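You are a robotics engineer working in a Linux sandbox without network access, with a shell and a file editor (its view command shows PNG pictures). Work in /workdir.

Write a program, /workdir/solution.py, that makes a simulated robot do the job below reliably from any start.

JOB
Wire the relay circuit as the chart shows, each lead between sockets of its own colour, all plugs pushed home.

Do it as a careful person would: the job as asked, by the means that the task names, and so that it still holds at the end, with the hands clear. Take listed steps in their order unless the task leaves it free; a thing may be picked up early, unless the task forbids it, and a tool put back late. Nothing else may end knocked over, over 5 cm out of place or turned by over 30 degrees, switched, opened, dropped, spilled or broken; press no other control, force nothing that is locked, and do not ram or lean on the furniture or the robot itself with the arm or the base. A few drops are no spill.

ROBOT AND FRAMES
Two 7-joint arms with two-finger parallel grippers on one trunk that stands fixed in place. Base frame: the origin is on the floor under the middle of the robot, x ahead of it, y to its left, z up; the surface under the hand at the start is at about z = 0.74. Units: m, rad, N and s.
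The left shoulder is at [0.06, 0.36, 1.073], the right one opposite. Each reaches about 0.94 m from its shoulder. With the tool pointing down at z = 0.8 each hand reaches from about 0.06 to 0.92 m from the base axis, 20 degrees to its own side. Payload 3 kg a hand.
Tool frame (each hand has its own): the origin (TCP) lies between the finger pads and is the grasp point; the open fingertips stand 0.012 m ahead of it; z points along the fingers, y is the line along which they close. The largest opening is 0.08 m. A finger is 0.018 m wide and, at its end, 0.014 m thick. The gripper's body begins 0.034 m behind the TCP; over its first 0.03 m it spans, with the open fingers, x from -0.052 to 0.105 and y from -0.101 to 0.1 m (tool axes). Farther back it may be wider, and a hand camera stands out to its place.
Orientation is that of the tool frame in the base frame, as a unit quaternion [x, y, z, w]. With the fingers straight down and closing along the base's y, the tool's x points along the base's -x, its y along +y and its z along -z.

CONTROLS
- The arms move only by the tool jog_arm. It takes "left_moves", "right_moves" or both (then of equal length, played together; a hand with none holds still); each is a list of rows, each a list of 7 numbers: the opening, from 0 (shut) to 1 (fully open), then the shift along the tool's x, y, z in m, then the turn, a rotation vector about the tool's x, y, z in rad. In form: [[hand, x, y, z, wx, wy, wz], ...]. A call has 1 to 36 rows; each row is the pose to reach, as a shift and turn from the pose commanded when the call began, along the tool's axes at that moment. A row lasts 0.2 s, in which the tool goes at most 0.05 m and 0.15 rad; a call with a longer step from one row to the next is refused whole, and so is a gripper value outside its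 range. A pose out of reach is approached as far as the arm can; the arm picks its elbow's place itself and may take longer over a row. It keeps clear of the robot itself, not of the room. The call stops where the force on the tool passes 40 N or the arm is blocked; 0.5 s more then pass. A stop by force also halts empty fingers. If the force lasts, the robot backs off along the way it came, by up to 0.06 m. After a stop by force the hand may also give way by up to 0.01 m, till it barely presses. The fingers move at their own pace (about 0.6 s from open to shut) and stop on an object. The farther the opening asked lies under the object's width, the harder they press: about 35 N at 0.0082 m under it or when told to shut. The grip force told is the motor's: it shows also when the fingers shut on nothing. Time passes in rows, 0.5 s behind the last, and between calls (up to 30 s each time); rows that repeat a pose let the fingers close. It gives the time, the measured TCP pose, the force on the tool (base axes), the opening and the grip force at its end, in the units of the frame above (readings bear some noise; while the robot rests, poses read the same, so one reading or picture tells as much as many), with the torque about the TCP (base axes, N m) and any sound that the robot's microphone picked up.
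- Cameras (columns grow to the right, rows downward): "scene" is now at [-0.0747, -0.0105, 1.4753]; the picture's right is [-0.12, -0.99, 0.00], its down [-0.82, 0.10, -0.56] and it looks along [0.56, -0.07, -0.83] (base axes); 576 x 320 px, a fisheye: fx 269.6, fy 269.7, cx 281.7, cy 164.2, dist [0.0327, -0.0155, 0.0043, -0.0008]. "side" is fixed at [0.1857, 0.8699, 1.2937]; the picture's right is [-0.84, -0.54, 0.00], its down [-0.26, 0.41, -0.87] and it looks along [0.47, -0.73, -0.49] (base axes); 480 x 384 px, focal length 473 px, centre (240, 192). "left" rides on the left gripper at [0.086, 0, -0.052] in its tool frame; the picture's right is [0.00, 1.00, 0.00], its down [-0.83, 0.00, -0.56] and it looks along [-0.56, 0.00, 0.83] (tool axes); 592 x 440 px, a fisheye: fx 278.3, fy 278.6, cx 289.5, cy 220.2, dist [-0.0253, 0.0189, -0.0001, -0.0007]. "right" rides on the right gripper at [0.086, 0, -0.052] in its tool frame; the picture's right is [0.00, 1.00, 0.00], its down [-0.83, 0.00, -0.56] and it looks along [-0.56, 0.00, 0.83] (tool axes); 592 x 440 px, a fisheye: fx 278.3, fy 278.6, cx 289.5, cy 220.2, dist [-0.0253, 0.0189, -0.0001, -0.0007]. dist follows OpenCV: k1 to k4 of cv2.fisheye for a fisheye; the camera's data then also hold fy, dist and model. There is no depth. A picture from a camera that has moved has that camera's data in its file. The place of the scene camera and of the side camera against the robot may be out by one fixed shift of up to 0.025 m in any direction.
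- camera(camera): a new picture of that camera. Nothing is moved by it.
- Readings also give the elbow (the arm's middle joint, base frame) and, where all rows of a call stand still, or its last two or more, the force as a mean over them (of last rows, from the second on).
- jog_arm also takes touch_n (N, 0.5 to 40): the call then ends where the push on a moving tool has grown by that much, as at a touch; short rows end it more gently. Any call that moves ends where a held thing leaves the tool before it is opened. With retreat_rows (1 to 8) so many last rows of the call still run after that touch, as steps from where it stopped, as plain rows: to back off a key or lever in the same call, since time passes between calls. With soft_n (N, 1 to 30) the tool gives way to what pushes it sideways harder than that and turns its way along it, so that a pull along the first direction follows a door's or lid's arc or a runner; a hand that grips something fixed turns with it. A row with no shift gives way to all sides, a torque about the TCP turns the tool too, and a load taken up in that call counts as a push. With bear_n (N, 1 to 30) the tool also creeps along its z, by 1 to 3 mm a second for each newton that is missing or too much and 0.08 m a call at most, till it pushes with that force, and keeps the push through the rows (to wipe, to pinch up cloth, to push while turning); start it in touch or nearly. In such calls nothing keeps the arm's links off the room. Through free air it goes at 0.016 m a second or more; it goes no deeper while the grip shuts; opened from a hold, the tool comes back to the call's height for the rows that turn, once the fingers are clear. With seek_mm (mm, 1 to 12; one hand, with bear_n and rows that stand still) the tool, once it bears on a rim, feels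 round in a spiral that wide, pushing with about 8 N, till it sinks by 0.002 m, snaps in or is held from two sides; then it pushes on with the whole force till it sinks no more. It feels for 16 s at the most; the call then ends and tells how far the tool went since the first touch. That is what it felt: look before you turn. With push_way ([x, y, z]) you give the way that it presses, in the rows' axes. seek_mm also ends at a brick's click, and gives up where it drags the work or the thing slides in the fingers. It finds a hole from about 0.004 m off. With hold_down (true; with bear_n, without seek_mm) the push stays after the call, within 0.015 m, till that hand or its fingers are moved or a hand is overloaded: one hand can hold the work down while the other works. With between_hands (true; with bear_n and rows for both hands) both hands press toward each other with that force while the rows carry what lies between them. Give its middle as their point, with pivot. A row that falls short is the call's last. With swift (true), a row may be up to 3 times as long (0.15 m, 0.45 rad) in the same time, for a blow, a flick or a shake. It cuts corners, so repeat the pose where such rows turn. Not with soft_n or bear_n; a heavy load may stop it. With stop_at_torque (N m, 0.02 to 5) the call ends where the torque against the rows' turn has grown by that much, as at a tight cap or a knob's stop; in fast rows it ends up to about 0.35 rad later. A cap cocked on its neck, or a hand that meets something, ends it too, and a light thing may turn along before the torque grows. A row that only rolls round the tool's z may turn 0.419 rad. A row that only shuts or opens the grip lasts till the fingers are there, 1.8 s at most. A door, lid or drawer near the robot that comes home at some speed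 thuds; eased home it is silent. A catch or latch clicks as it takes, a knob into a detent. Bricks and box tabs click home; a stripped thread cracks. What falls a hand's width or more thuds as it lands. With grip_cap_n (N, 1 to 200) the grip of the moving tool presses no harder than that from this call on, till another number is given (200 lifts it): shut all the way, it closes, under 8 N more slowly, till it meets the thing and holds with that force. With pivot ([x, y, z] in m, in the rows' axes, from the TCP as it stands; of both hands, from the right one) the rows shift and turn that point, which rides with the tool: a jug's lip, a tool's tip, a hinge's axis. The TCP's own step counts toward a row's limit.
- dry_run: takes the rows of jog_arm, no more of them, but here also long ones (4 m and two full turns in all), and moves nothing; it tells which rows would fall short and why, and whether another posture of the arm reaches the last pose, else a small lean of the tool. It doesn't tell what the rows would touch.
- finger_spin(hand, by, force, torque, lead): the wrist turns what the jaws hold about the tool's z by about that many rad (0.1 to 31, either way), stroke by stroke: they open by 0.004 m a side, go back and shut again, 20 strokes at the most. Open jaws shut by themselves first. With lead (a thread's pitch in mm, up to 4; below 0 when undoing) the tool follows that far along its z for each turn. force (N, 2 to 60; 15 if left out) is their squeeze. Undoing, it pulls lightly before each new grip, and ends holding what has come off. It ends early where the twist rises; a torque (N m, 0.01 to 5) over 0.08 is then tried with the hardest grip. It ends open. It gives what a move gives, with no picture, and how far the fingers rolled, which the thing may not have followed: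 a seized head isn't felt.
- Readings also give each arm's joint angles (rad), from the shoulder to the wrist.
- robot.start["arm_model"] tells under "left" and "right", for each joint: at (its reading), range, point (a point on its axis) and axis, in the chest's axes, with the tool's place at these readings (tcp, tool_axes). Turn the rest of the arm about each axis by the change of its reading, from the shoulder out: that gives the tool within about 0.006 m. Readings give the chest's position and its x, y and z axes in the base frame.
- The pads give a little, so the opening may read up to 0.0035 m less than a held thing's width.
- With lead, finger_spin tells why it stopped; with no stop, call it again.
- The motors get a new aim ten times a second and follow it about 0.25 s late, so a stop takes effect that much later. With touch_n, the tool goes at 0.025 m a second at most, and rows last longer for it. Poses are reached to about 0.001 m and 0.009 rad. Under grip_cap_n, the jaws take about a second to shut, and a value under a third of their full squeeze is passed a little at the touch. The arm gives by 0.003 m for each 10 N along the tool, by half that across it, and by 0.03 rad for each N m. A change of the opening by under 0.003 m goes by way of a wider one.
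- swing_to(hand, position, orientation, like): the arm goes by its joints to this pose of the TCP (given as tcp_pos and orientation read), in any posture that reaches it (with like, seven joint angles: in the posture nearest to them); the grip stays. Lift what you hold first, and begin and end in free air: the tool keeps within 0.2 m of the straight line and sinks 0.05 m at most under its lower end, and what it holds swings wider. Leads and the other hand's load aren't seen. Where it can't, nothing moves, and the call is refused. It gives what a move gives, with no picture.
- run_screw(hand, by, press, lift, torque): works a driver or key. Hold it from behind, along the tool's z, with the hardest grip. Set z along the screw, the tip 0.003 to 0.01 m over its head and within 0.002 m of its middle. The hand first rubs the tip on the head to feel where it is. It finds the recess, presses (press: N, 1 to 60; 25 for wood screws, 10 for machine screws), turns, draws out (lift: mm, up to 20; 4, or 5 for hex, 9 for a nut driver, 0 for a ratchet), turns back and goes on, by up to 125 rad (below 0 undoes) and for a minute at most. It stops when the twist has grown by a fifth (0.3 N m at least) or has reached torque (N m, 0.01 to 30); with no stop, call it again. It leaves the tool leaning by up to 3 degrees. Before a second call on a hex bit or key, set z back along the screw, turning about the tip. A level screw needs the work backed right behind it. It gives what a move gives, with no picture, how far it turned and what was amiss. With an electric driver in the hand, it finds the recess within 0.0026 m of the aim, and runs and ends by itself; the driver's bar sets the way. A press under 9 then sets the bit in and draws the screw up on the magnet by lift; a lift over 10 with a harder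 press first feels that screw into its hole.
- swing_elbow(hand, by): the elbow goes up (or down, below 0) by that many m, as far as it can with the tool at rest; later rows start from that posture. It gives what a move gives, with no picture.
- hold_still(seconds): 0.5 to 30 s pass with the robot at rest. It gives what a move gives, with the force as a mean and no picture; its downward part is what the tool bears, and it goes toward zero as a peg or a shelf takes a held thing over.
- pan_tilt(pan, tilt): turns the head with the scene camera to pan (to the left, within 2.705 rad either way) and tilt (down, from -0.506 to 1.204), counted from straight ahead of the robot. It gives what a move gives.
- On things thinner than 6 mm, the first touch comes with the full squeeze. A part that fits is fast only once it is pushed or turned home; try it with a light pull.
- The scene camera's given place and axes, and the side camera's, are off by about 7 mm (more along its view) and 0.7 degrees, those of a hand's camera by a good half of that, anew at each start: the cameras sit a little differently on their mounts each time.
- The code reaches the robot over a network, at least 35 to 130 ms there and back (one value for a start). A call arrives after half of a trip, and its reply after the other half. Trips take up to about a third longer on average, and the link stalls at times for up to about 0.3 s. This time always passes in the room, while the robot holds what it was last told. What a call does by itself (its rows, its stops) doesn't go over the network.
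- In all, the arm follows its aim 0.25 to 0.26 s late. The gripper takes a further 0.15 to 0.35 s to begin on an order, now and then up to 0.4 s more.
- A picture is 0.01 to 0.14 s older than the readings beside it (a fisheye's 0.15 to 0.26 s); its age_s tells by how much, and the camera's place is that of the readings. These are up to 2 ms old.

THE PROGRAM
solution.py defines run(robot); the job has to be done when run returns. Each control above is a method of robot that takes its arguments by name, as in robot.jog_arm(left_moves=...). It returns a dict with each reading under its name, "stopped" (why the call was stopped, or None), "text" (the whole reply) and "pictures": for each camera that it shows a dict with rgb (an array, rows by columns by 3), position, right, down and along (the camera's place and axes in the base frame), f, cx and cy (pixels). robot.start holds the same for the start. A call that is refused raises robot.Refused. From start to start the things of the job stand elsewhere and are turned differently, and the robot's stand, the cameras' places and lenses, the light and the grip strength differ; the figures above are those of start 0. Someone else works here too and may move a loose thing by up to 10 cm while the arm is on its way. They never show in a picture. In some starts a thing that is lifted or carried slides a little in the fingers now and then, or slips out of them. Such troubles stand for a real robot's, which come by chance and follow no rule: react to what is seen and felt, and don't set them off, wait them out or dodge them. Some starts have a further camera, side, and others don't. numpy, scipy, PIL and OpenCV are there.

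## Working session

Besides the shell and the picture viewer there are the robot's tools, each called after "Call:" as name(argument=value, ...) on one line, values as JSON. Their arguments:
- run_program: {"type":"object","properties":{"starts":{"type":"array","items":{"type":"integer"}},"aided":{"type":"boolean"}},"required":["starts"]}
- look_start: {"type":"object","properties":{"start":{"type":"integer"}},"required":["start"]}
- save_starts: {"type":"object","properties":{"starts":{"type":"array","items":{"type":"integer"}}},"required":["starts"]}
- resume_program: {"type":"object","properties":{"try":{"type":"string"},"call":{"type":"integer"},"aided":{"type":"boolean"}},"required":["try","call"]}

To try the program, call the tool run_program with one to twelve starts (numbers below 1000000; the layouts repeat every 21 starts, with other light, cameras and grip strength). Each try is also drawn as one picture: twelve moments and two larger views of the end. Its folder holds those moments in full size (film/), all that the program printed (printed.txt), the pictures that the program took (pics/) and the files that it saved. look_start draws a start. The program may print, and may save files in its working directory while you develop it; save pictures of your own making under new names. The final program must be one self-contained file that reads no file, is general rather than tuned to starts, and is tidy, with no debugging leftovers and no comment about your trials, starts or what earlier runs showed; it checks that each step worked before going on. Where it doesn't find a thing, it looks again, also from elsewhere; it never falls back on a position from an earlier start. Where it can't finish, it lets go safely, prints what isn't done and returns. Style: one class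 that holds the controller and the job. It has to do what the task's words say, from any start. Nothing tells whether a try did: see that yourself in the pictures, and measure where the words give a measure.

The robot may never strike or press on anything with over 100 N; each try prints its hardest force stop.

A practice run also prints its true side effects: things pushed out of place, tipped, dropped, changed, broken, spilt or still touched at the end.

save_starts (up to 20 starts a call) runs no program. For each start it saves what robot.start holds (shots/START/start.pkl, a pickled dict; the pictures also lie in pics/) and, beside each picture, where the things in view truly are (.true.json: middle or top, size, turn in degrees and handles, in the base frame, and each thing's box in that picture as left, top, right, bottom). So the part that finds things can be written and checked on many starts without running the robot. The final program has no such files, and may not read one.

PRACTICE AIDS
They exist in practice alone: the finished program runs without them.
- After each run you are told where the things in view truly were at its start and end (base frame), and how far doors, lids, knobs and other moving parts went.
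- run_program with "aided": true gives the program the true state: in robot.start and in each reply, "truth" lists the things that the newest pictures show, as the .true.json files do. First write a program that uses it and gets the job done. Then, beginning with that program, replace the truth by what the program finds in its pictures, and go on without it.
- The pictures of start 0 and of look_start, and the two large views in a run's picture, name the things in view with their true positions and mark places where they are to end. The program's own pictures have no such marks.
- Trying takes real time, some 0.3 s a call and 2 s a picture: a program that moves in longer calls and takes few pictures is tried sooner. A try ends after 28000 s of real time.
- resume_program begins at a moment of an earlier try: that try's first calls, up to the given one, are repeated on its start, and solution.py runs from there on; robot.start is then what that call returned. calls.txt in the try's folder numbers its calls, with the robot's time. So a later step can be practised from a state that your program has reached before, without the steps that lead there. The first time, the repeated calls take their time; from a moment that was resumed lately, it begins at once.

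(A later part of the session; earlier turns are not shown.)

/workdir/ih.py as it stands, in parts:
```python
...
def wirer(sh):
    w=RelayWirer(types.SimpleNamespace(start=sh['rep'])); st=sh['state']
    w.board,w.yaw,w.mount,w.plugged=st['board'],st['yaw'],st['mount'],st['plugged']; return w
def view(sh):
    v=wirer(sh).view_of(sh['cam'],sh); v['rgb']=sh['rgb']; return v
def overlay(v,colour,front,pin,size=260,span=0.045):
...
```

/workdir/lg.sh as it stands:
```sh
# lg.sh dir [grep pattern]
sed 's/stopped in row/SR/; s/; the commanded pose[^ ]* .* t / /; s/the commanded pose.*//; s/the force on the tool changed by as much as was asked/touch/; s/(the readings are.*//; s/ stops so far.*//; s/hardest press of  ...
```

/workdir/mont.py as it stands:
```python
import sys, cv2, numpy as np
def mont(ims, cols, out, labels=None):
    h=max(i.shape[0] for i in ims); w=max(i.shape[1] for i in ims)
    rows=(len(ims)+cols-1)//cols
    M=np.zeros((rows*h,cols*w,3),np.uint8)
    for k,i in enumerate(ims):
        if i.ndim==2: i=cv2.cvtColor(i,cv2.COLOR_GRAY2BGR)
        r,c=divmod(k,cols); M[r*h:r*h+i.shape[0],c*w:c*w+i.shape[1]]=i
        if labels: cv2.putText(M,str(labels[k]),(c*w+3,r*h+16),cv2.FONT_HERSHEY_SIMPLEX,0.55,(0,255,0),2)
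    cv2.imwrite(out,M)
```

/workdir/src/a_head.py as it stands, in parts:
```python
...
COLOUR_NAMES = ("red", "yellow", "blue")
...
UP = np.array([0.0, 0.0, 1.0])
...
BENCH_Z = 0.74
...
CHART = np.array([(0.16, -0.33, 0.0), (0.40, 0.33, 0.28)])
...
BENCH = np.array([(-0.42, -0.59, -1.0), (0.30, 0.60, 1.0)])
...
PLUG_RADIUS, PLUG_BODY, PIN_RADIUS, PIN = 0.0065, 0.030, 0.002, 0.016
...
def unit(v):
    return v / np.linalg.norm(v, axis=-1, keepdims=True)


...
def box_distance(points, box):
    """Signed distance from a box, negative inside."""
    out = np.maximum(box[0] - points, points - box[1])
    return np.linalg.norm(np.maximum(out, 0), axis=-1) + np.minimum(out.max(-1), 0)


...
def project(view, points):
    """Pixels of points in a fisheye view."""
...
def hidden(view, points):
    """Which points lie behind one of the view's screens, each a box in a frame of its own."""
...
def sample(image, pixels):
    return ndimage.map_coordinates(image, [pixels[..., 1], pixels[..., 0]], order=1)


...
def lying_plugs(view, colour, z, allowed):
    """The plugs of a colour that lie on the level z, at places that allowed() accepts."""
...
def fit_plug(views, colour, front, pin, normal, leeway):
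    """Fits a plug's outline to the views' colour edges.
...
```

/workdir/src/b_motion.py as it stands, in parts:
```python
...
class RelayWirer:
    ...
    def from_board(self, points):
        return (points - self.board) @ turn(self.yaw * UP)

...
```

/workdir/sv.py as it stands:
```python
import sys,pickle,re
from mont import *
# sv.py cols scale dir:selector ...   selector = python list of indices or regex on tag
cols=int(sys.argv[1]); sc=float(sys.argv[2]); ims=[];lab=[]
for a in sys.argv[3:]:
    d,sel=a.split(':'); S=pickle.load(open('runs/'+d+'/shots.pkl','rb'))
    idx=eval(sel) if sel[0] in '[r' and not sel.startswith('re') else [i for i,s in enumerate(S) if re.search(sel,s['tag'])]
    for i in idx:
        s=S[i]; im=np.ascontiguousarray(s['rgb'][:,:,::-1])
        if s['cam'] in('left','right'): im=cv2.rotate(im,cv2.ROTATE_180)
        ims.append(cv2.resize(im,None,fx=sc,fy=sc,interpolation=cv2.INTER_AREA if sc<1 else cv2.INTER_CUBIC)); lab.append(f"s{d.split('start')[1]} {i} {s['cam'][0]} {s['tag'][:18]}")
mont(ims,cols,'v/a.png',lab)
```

```bash
cd /workdir && python3 sv.py 3 0.8 "010_start9:[44,46,47]" "010_start14:[68,70,71]" "010_start15:[91,93,94]"; sh lg.sh runs/010_start9 . 150 | sed -n '/^   \[175\]/,/^   \[183\]/p'
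```

```text
   [175] look_closely t=299.8 R7 [0.4372, 0.0039, 0.8248] F[0.36, -0.23, -0.4] op50.1 elb-0.21 q[0.6, 0.7, 0.1, 0.2, 1.5]  
   [176] shot 45 right look_closely/connect
   [177] pick t=301.4 R3 [0.4355, 0.0041, 0.7794] F[0.6, -0.8, 0.2] op26.6 elb-0.2 q[0.6, 0.8, 0.1, 0.2, 1.4]  
   [178] touch_down t=304.1 R15 [0.4336, 0.0039, 0.7551] F[0.5, -0.3, 0.1] op26.6 elb-0.19 q[0.6, 0.9, 0.1, 0.2, 1.4] SR 10: touch; 
   [179] grip t=305.2 R1 [0.4347, 0.0038, 0.755] F[0.02, 0.16, 0.29] op11.8 elb-0.19 q[0.6, 0.9, 0.1, 0.2, 1.4]  
   [180] pick t=306.4 R3 [0.4321, 0.0022, 0.8158] F[0.6, 0.3, 0.0] op11.8 elb-0.21 q[0.6, 0.7, 0.1, 0.2, 1.5]  
   [181] measure_grip t=309.9 R14 [0.5377, 0.0657, 0.9202] F[0.1, 0.2, -0.3] op11.6 elb-0.18 q[1.4, 0.4, -0.7, -1.2, 0.3]  
   [182] look_from t=314.5 L20 [0.6182, 0.2352, 1.0103] F[0.01, -0.49, 0.13] op20.7 elb0.27 q[0.8, 0.5, -0.9, 1.0, 1.6]  
   [183] shot 46 left look_from/seated_pose
```

View /workdir/v/a.png

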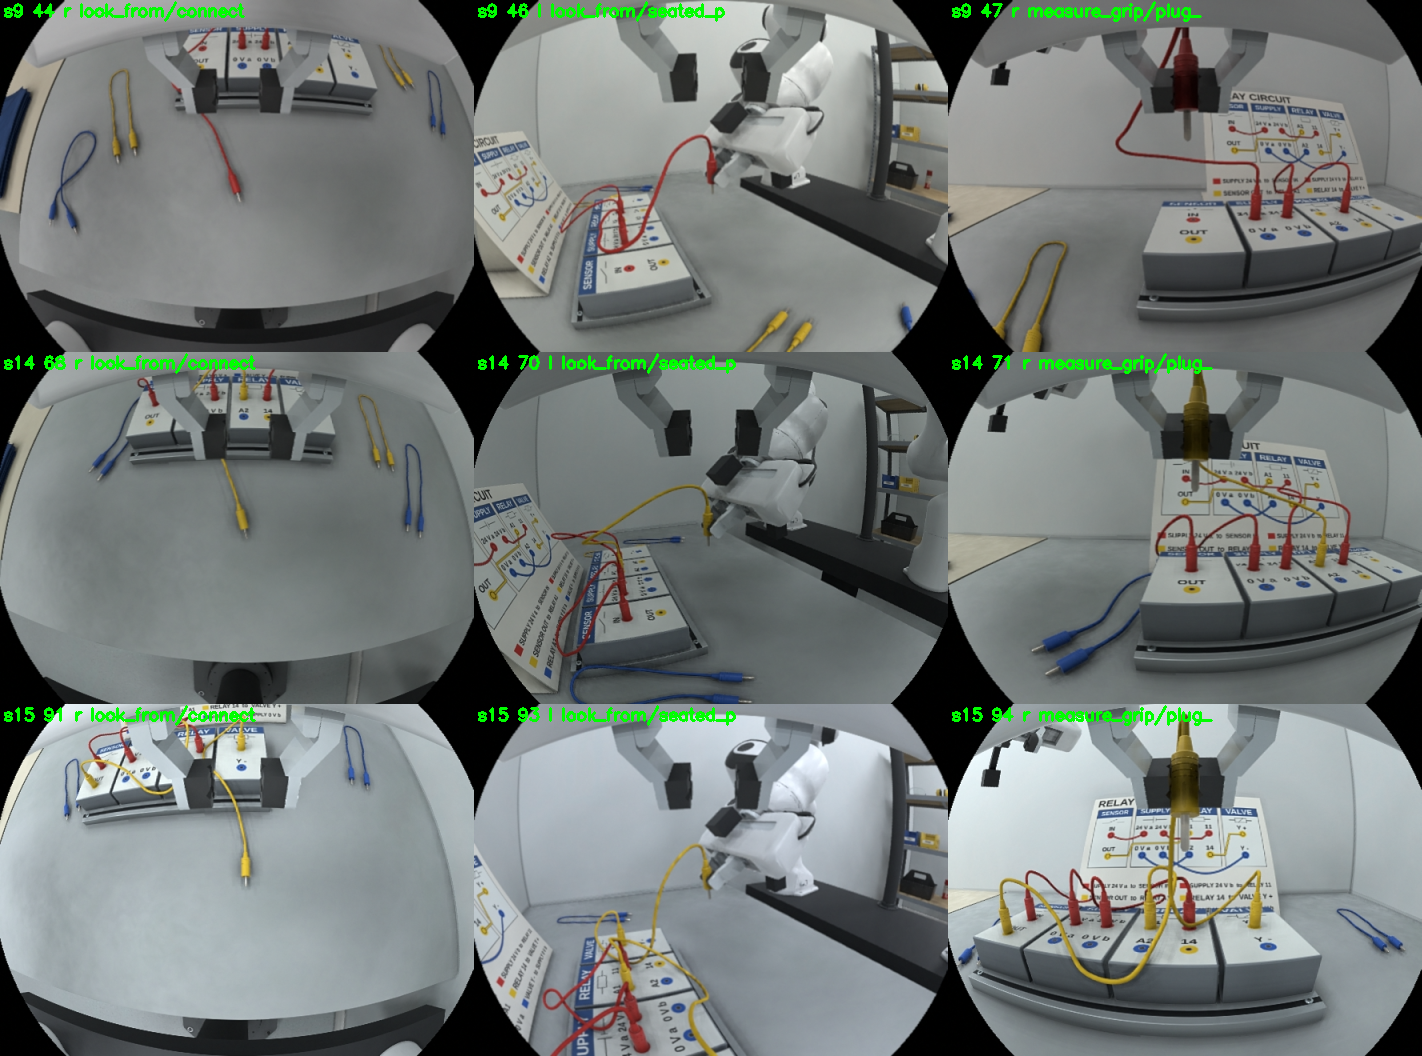

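```bash
cd /workdir && cat > mv.py <<'E'
import pickle,sys,numpy as np,collections
for d in sys.argv[1:]:
    S=pickle.load(open(d+'/shots.pkl','rb')); seen=collections.defaultdict(set)
    for s in S:
        for t in s['truth'] or []:
            if 'plug' not in t['name'] and 'lead' not in t['name']: seen[t['name']].add((*t.get('centre',t.get('top',[0])),t.get('yaw')))
    print(d,{k:(len(v) if len(v)>3 else v) for k,v in seen.items()})
    print('  repeated looks:',[i for i in range(1,len(S)) if S[i]['tag'].startswith('look_closely') and S[i-1]['tag'].startswith('look_closely')])
E
python3 mv.py runs/010_start* | cut -c1-420; grep -ho "  \(snap\|pop\|thud\|click\|crack\)[a-z, ]*" runs/010_start*/log.txt | sort | uniq -c; grep -h "push_home.*first touch" runs/010_start2/log.txt | cut -c150-500; ls runs/010_start2; tail -c 1500 runs/010_start2/calls.txt | head -5 | cut -c1-300
```

```text
runs/010_start0 {}
  repeated looks: []
runs/010_start13 {}
  repeated looks: []
runs/010_start14 {}
  repeated looks: []
runs/010_start15 {}
  repeated looks: [18]
runs/010_start2 {}
  repeated looks: [67, 79, 100]
runs/010_start5 {}
  repeated looks: []
runs/010_start7 {}
  repeated looks: []
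runs/010_start9 {}
  repeated looks: []
      2   pop
w 3 (right hand): it sank and bears again, or is held from two sides; the commanded pose is now t snap the right tool went since the first touch:[-0.0004, 0.0, -0.0063]
(right hand): it sank and bears again, or is held from two sides; the commanded pose is now t snap the right tool went since the first touch:[-0.0001, -0.0002, -0.0065]
(left hand): it sank and bears again, or is held from two sides; the commanded pose is now th snap the left tool went since the first touch:[-0.0002, -0.0002, -0.0058]
nt since the first touch:[-0.0039, -0.0035, -0.0044]
calls.txt
film
film.png
log.txt
pics
printed.txt
shots.pkl
solution.py
678.7 s jog_arm
426 683.5 s jog_arm
427 686.2 s jog_arm
428 687.4 s jog_arm
429 688.3 s jog_arm
```

```bash
cd /workdir && cat off.py; nproc; cat > ds.py <<'E'
exec(open('ih.py').read().split("if __name__")[0])
from multiprocessing import Pool
def job(d):
    S=pickle.load(open(d+'/shots.pkl','rb')); out=[]
    for i,sh in enumerate(S):
        if not sh['truth'] or not (sh['tag'].startswith(('look_from/fetch','look_from/connect','look_closely'))): continue
        w=wirer(sh); v=view(sh)
        def allowed(points):
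            local = w.from_board(points)
            return ((box_distance(local, BENCH) < 0) & (box_distance(local, CHART) > 0) & (np.linalg.norm(points - v["eye"], axis=1) < 0.56))
        for c in range(3):
            T=[t for t in sh['truth'] if t['name']==COLOUR_NAMES[c]+' plug' and t['centre'][2]<0.765]
            P=lying_plugs(v,c,BENCH_Z+PLUG_RADIUS,allowed); used=set()
            for p in P:
                cen=p.front-0.012*p.pin; ds=[np.linalg.norm((t['centre']-cen)[:2]) for t in T]
                ok=bool(ds) and min(ds)<0.006
                if ok: used.add(int(np.argmin(ds)))
                f,pin,n=fit_plug([v],c,p.front,p.pin,UP,np.array([0.004,0.004,0.001,0.2,0.05]))
                out.append((d,i,c,'T' if ok else 'F',p.score,np.linalg.norm(p.front-v['eye']),n[0],min(ds,default=9),p.front,p.pin))
            for k,t in enumerate(T):
                q=np.array([t['centre']]); px=project(v,q)[0]
                if k not in used and allowed(q)[0] and not hidden(v,q)[0] and np.linalg.norm(px-v['centre'])<270 and 10<px[1]<430: out.append((d,i,c,'M',0,np.linalg.norm(q[0]-v['eye']),0,0,q[0],None))
    return out
R=sum(Pool(8).map(job,sys.argv[1:]),[])
pickle.dump(R,open('ds.pkl','wb'))
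bins=[0,.6,.65,.7,.75,.8,.85,.9,.95,1.01]
for k in 'TFM': print(k,np.histogram([r[4] for r in R if r[3]==k],bins)[0])
for r in R:
    if r[3]=='F' and r[4]>0.72: print(r[0][-7:],r[1:3],'%.2f d%.2f n%d off%.3f'%r[4:8])
E
time python3 ds.py runs/010_start* | head -70
```

```text
# offline harness
import pickle,sys,time,json,glob
exec(open('src/a_head.py').read())
np.set_printoptions(precision=4, suppress=True, linewidth=170)
from mont import mont
def mkview(p,mount=np.zeros(6),rep=None,hand=None,board=None,yaw=0):
    l,_,r=np.linalg.svd(np.array([p[k] for k in('right','down','along')]).T); A=l@r
    chroma,masks=colour_maps(p['rgb'])
    v=dict(eye=np.array(p['position'])+A@mount[:3],axes=A@turn(mount[3:]),focal=np.array([p['f'],p['fy']]),centre=np.array([p['cx'],p['cy']]),lens=np.r_[p['dist'][::-1],1.],chroma=chroma,masks=masks,screens=[],rgb=p['rgb'])
    if rep is not None and 'left_tcp_pos' not in rep:
        R=A@np.linalg.inv(np.array([[0,1,0],[-np.cos(CAMERA_PITCH),0,-np.sin(CAMERA_PITCH)],[-np.sin(CAMERA_PITCH),0,np.cos(CAMERA_PITCH)]]).T); o=p['position']-R@CAMERA_PLACE
        v['screens']+=[(o,R,np.array(finger_box(s,0.08))) for s in(1,-1)]+[(o,R,np.array(PALM))]
    elif rep is not None:
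        for h in SIDE:
            o=np.array(rep[h+'_tcp_pos']);R=Rotation.from_quat(rep[h+'_orientation']).as_matrix()
            v['screens']+=[(o,R,np.array(finger_box(s,rep[h+'_opening']))) for s in(1,-1)]+[(o,R,np.array(PALM))]
    if board is not None: v['screens'].append((board,turn(yaw*UP),np.array(MODULES)))
    return v
def draw(v,plugs,sc=1,crop=None):
    im=cv2.resize(np.ascontiguousarray(v['rgb'][:,:,::-1]),None,fx=sc,fy=sc,interpolation=cv2.INTER_CUBIC)
    for p in plugs:
        uv=(project(v,np.array([p.front-0.03*p.pin,p.front,p.front+0.016*p.pin]))+0.5)*sc-0.5
        cv2.line(im,tuple(uv[0].round().astype(int)),tuple(uv[1].round().astype(int)),(255,255,255),1)
        cv2.circle(im,tuple(uv[2].round().astype(int)),2,(0,255,0),-1)
    return im
2
T [   2    4   12    8   22   17   25   25 1278]
F [ 19  49  73  75  55  29  23  20 350]
M [62  0  0  0  0  0  0  0  0]
_start0 (9, 2) 1.00 d0.54 n36 off0.694
_start0 (11, 2) 1.00 d0.41 n36 off0.728
_start0 (11, 2) 1.00 d0.41 n35 off0.693
_start0 (12, 2) 0.94 d0.39 n33 off0.695
_start0 (14, 2) 1.00 d0.55 n36 off0.728
_start0 (16, 2) 1.00 d0.41 n36 off0.727
_start0 (16, 2) 1.00 d0.41 n35 off0.693
_start0 (17, 2) 1.00 d0.38 n33 off0.694
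_start0 (17, 2) 0.91 d0.39 n30 off0.727
_start0 (32, 2) 0.99 d0.55 n36 off0.728
_start0 (34, 2) 1.00 d0.42 n36 off0.728
_start0 (34, 2) 1.00 d0.41 n34 off0.692
_start0 (50, 2) 0.97 d0.55 n36 off0.727
_start0 (52, 2) 1.00 d0.42 n36 off0.727
_start0 (52, 2) 1.00 d0.41 n35 off0.693
_start0 (53, 2) 1.00 d0.33 n36 off0.728
_start0 (53, 2) 1.00 d0.32 n35 off0.694
_start0 (68, 2) 1.00 d0.55 n36 off0.729
_start0 (70, 2) 1.00 d0.42 n36 off0.728
_start0 (70, 2) 1.00 d0.41 n36 off0.693
_start0 (86, 2) 1.00 d0.55 n36 off0.729
_start0 (87, 0) 0.73 d0.56 n19 off9.000
_start0 (88, 2) 1.00 d0.41 n36 off0.693
_start0 (88, 2) 1.00 d0.41 n36 off0.728
_start0 (104, 2) 1.00 d0.55 n36 off9.000
_start0 (106, 2) 1.00 d0.41 n36 off9.000
_start0 (106, 2) 1.00 d0.41 n36 off9.000
_start0 (107, 2) 1.00 d0.15 n34 off9.000
_start0 (107, 2) 1.00 d0.15 n34 off9.000
_start0 (108, 2) 1.00 d0.34 n35 off9.000
_start0 (108, 2) 1.00 d0.34 n36 off9.000
_start0 (109, 2) 1.00 d0.17 n36 off9.000
_start0 (118, 2) 1.00 d0.33 n36 off9.000
_start0 (119, 2) 1.00 d0.17 n36 off9.000
start13 (9, 2) 1.00 d0.42 n36 off0.669
start13 (9, 2) 1.00 d0.40 n36 off0.634
start13 (11, 2) 1.00 d0.35 n36 off0.668
start13 (11, 2) 1.00 d0.35 n36 off0.634
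start13 (13, 2) 1.00 d0.54 n36 off0.667
start13 (13, 2) 1.00 d0.51 n35 off0.632
start13 (19, 2) 1.00 d0.47 n34 off0.633
start13 (19, 2) 1.00 d0.50 n36 off0.668
start13 (20, 2) 0.77 d0.37 n25 off0.635
start13 (27, 2) 1.00 d0.40 n36 off0.632
start13 (27, 2) 1.00 d0.42 n36 off0.668
start13 (29, 2) 1.00 d0.35 n35 off0.667
start13 (29, 2) 0.99 d0.35 n35 off0.630
start13 (31, 2) 1.00 d0.55 n36 off0.666
start13 (31, 2) 1.00 d0.53 n35 off0.632
start13 (45, 2) 1.00 d0.42 n36 off0.668
start13 (45, 2) 1.00 d0.40 n36 off0.632
start13 (47, 2) 1.00 d0.35 n35 off0.668
start13 (47, 2) 1.00 d0.35 n35 off0.633
start13 (48, 2) 1.00 d0.19 n35 off0.666
start13 (48, 2) 1.00 d0.17 n35 off0.633
start13 (49, 2) 1.00 d0.54 n35 off0.633
start13 (55, 2) 1.00 d0.53 n35 off0.667
start13 (55, 2) 1.00 d0.50 n36 off0.632
start13 (57, 2) 1.00 d0.50 n36 off0.633
start13 (57, 2) 1.00 d0.53 n35 off0.667
start13 (65, 2) 1.00 d0.40 n36 off0.633
start13 (65, 2) 1.00 d0.42 n35 off0.668
start13 (67, 2) 1.00 d0.35 n36 off0.632
start13 (67, 2) 1.00 d0.35 n36 off0.668
start13 (69, 2) 1.00 d0.49 n36 off0.038
start13 (75, 2) 1.00 d0.42 n35 off0.632
start13 (75, 2) 1.00 d0.45 n36 off0.667Traceback (most recent call last):
  File "/workdir/ds.py", line 29, in <module>
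    if r[3]=='F' and r[4]>0.72: print(r[0][-7:],r[1:3],'%.2f d%.2f n%d off%.3f'%r[4:8])
                                ~~~~~^^^^^^^^^^^^^^^^^^^^^^^^^^^^^^^^^^^^^^^^^^^^^^^^^^
BrokenPipeError: [Errno 32] Broken pipe

real	3m7.620s
user	5m44.548s
sys	0m4.366s
```

```bash
cd /workdir && cat > ds2.py <<'E'
exec(open('ih.py').read().split("if __name__")[0])
R=pickle.load(open('ds.pkl','rb')); C={}
def shots(d):
    if d not in C: C[d]=pickle.load(open(d+'/shots.pkl','rb'))
    return C[d]
ims=[];lab=[]
F=[r for r in R if r[3]=='F' and r[4]>0.74 and not (r[2]==2 and r[4]>0.88)]
T=[r for r in R if r[3]=='T' and r[4]<0.86]
print(len(F),len(T))
for r in sorted(F,key=lambda r:-r[4])[:48]+sorted(T,key=lambda r:r[4])[::2][:24]:
    v=view(shots(r[0])[r[1]]); ims.append(overlay(v,r[2],r[8],r[9],size=130,span=0.05)); lab.append('%s%.2f n%d'%(r[3],r[4],r[6]))
mont(ims,12,'v/a.png',lab)
E
python3 ds2.py
```

```text
126 67
```

View /workdir/v/a.png

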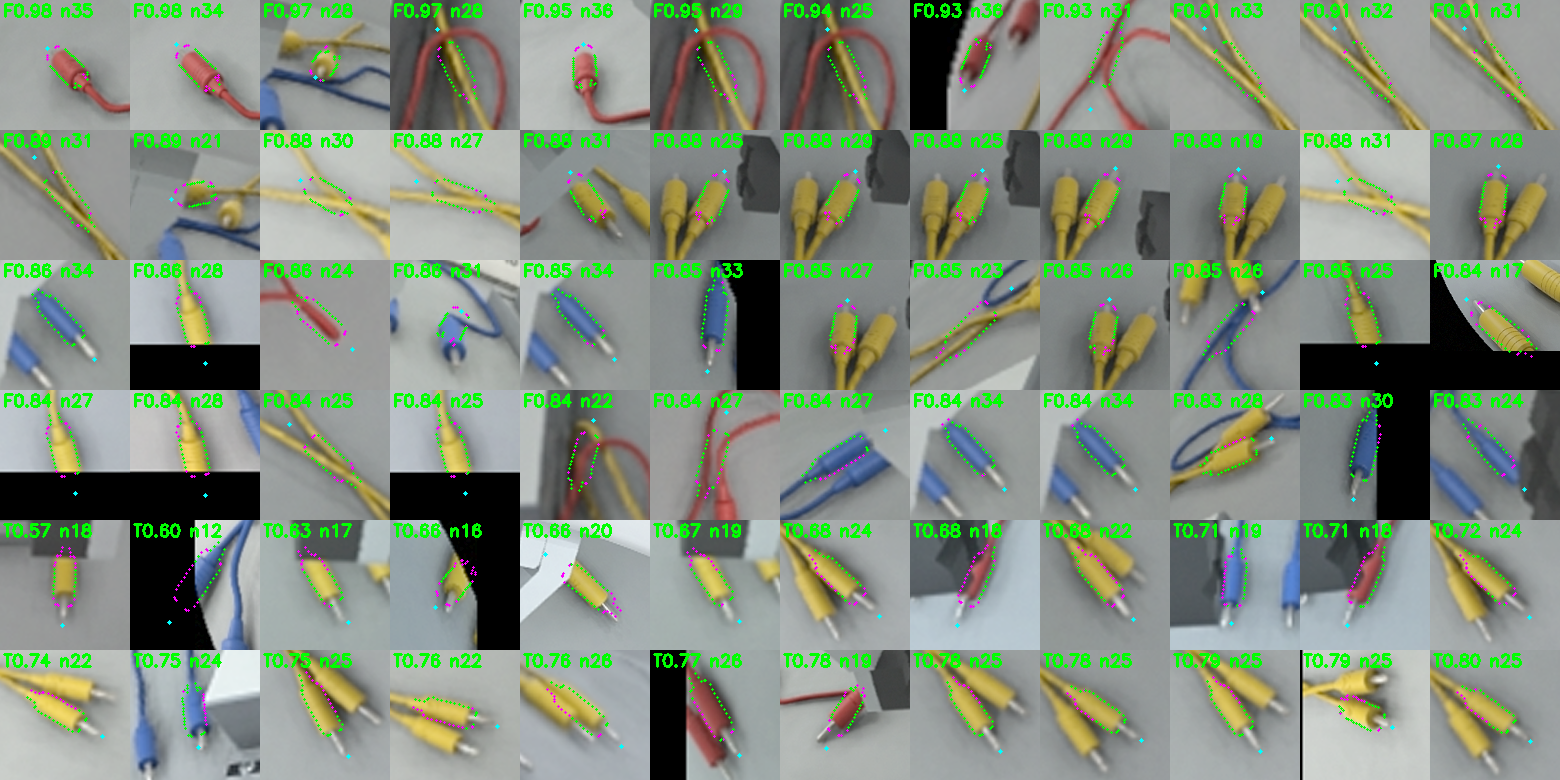

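```bash
cd /workdir && cat > hv.py <<'E'
exec(open('ih.py').read().split("if __name__")[0])
ims=[];lab=[]
for d in sys.argv[1:]:
    S=pickle.load(open(d+'/shots.pkl','rb'))
    for i,sh in enumerate(S):
        if sh['tag'].startswith('plug_in') and sh['state']['held'][sh['cam']] is not None and len(sh['state']['plugged'])>=5:
            im=cv2.rotate(np.ascontiguousarray(sh['rgb'][:,:,::-1]),cv2.ROTATE_180)[110:330,190:410]
            ims.append(im); lab.append(f"{d.split('start')[1]}:{i}")
mont(ims,7,'v/a.png',lab)
E
python3 hv.py runs/010_start{0,5,9,13,15}
```

```text
(no output)
```

View /workdir/v/a.png

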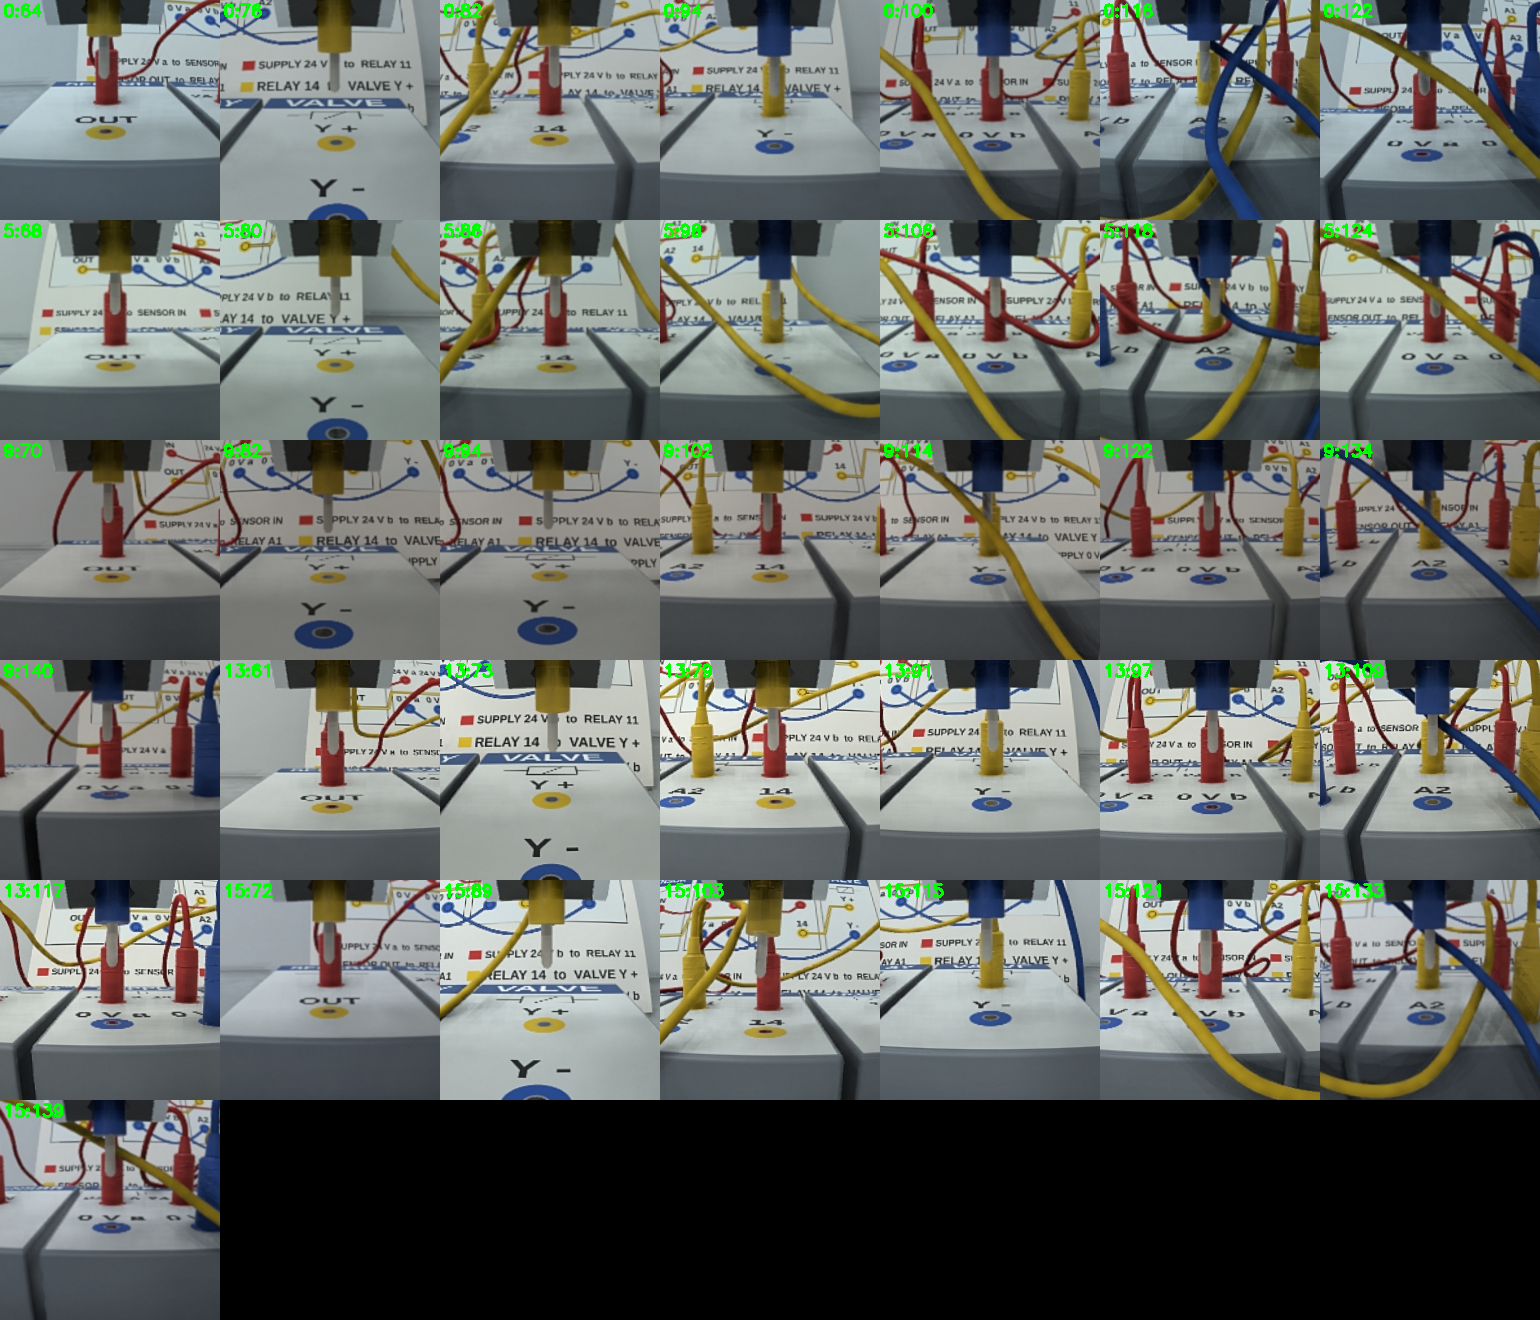

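```bash
cd /workdir && python3 - <<'E'
import pickle
S=pickle.load(open('runs/010_start9/shots.pkl','rb'))
print([(i,s['tag'][:14]) for i,s in enumerate(S) if 77<i<92], len(S))
for d in (0,5,13,15):
    S=pickle.load(open(f'runs/010_start{d}/shots.pkl','rb')); print(d,len(S),S[-1]['tag'])
E
python3 sv.py 3 0.8 "010_start9:[78,83,84,-2,-1]" "010_start0:[-2,-1]" "010_start5:[-1]" "010_start15:[-1]"
```

```text
[(78, 'look_from/conn'), (79, 'look_closely/c'), (80, 'look_from/seat'), (81, 'measure_grip/p'), (82, 'plug_in/wire'), (83, 'plug_in/wire'), (84, 'look_from/conn'), (85, 'look_from/fetc'), (86, 'look_from/fetc'), (87, 'look_from/fetc'), (88, 'look_from/fetc'), (89, 'look_closely/p'), (90, 'look_from/conn'), (91, 'look_closely/c')] 143
0 125 wire/<module>
5 127 wire/<module>
13 120 wire/<module>
15 142 wire/<module>
```

View /workdir/v/a.png

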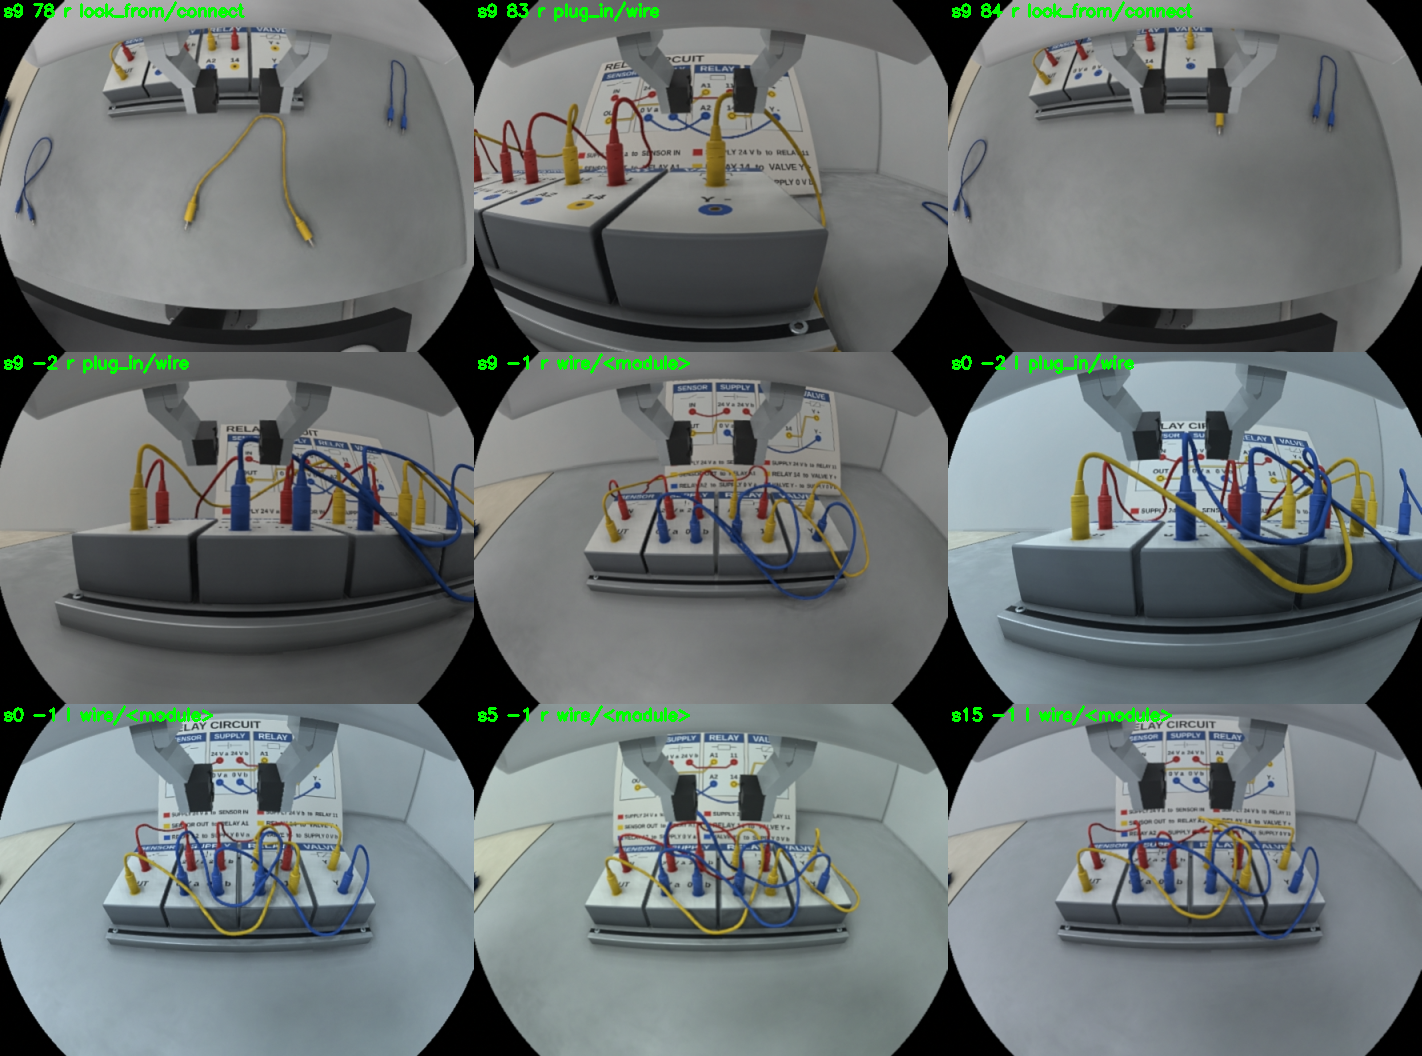

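```bash
cd /workdir && cat > ds3.py <<'E'
exec(open('ih.py').read().split("if __name__")[0])
R=pickle.load(open('ds.pkl','rb')); C={}; V={}
def vw(d,i):
    if d not in C: C.clear(); V.clear(); C[d]=pickle.load(open(d+'/shots.pkl','rb'))
    if i not in V: V[i]=view(C[d][i])
    return V[i]
def feats(v,c,front,pin):
    sight=unit(front-v['eye']); across=unit(np.cross(pin,sight)); onward=np.cross(sight,across)
    ahead=PLUG_RADIUS*abs(pin@sight)+np.array([0.003,0.006])
    aside=np.outer([1,-1],np.linspace(0.0,0.012,13))
    pts=front+ahead[:,None,None,None]*onward+aside[...,None]*across
    seen=sample(v['masks'][c].astype(np.float32),project(v,pts))>0.5
    px=project(v,front+0.008*pin); rgbmax=v['rgb'].max(2)
    inside=sample(rgbmax.astype(np.float32),px[None])[0]>12
    return seen.any(-1).all(), seen[:,0,:2].any(-1).all() or seen[:,1,:2].any(-1).all(), inside, abs(pin@sight)
out=[]
for r in R:
    if r[3]!='M' and r[4]>0.6: 
        v=vw(r[0],r[1]); out.append((r,feats(v,r[2],r[8],r[9]),overlay(v,r[2],r[8],r[9],size=130,span=0.05) if (r[3]=='F' or r[4]<0.9) else None))
bins=[.6,.65,.7,.75,.8,.85,.9,.95,1.01]
ok=lambda f:not f[0] and f[2]
for k in 'TF':
    print(k,np.histogram([r[4] for r,f,_ in out if r[3]==k],bins)[0],'kept',np.histogram([r[4] for r,f,_ in out if r[3]==k and ok(f)],bins)[0], 'forks',sum(f[0] for r,f,_ in out if r[3]==k))
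F=[(r,f,im) for r,f,im in out if r[3]=='F' and ok(f) and r[4]>0.68 and not (r[2]==2 and r[4]>0.88)]
F.sort(key=lambda x:-x[0][4]); print(len(F))
F=F[::max(1,len(F)//84+1)]
mont([x[2] for x in F],12,'v/a.png',['%.2f d%.2f'%(x[0][4],x[0][5]) for x in F])
E
python3 ds3.py
```

```text
T [   4   12    8   22   17   25   25 1278] kept [   2   12    8   22   16   14   25 1276] forks 0
F [ 49  73  75  55  29  23  20 350] kept [ 31  60  53  27  17  17  16 350] forks 66
140
```

View /workdir/v/a.png

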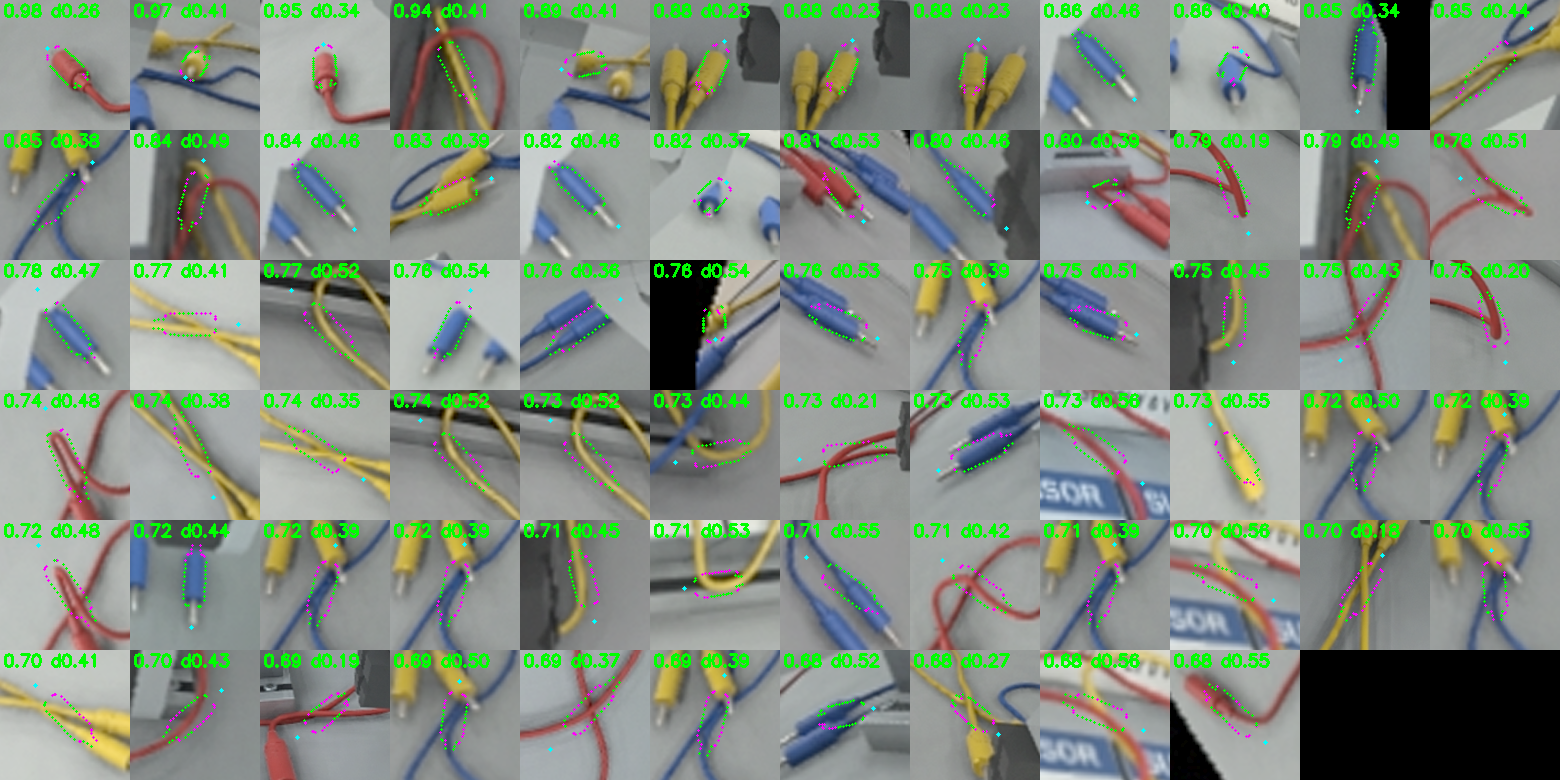

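```bash
cd /workdir && python3 - <<'E'
s=open('ds3.py').read()
s=s.replace("    return seen.any(-1).all(),","""    body=front-np.linspace(0.003,0.027,9)[:,None,None]*pin+np.linspace(-0.005,0.005,7)[:,None]*across
    m=sample(v['masks'][c].astype(np.float32),project(v,body)); h=hidden(v,body)
    fill=(m*~h).mean()
    return seen.any(-1).all(),""").replace("inside, abs(pin@sight)","inside, abs(pin@sight), fill")
s=s.replace("ok=lambda f:not f[0] and f[2]","""ok=lambda f:not f[0] and f[2] and f[4]>0.88
for k in 'TF': print(k,'fill',np.histogram([f[4] for r,f,_ in out if r[3]==k and r[4]>0.68 and not f[0] and not(k=='F' and r[2]==2 and r[4]>.88)],[0,.6,.7,.8,.85,.88,.9,.93,.96,1.01])[0])""")
s=s.replace("'%.2f d%.2f'%(x[0][4],x[0][5])","'%.2f f%.2f'%(x[0][4],x[1][4])")
open('ds3.py','w').write(s)
E
python3 ds3.py
```

```text
T fill [   4    1    0    0    0    2    2    6 1363]
F fill [10 40 32 13 12  4  8  9 41]
T [   4   12    8   22   17   25   25 1278] kept [   0    7    5   21   16   14   25 1276] forks 0
F [ 49  73  75  55  29  23  20 350] kept [  0   2   5  11  12  15  16 350] forks 66
48
```

View /workdir/v/a.png

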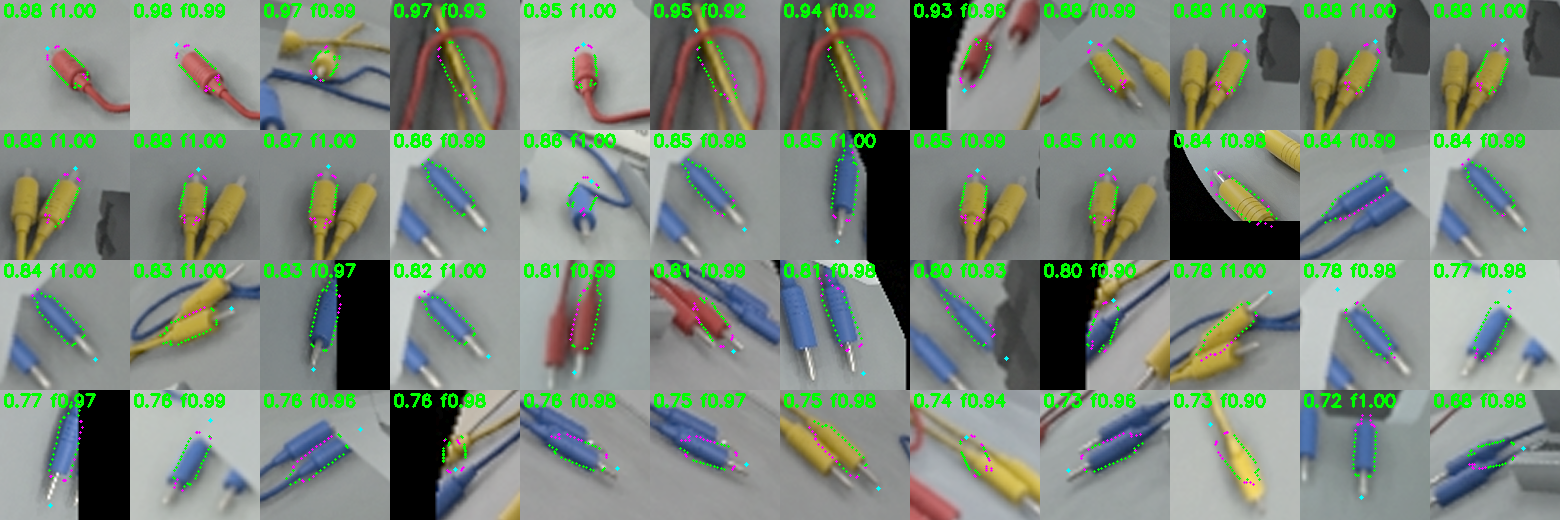

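```bash
cd /workdir && python3 - <<'E'
exec(open('ih.py').read().split("if __name__")[0])
S=pickle.load(open('runs/010_start2/shots.pkl','rb'))
ims=[]
for i in (11,35):
    sh=S[i]; print(sh['tag'],sh['cam']); v=view(sh); c=project(v,np.array([0.64,-0.35,0.745])).astype(int)
    im=np.ascontiguousarray(sh['rgb'][max(0,c[1]-100):c[1]+100,max(0,c[0]-80):c[0]+80,::-1]); ims.append(cv2.rotate(cv2.resize(im,(640,800),interpolation=cv2.INTER_CUBIC),cv2.ROTATE_180))
mont(ims,2,'v/a.png',['a','b'])
E
```

```text
look_from/fetch right
wire/<module> right
```

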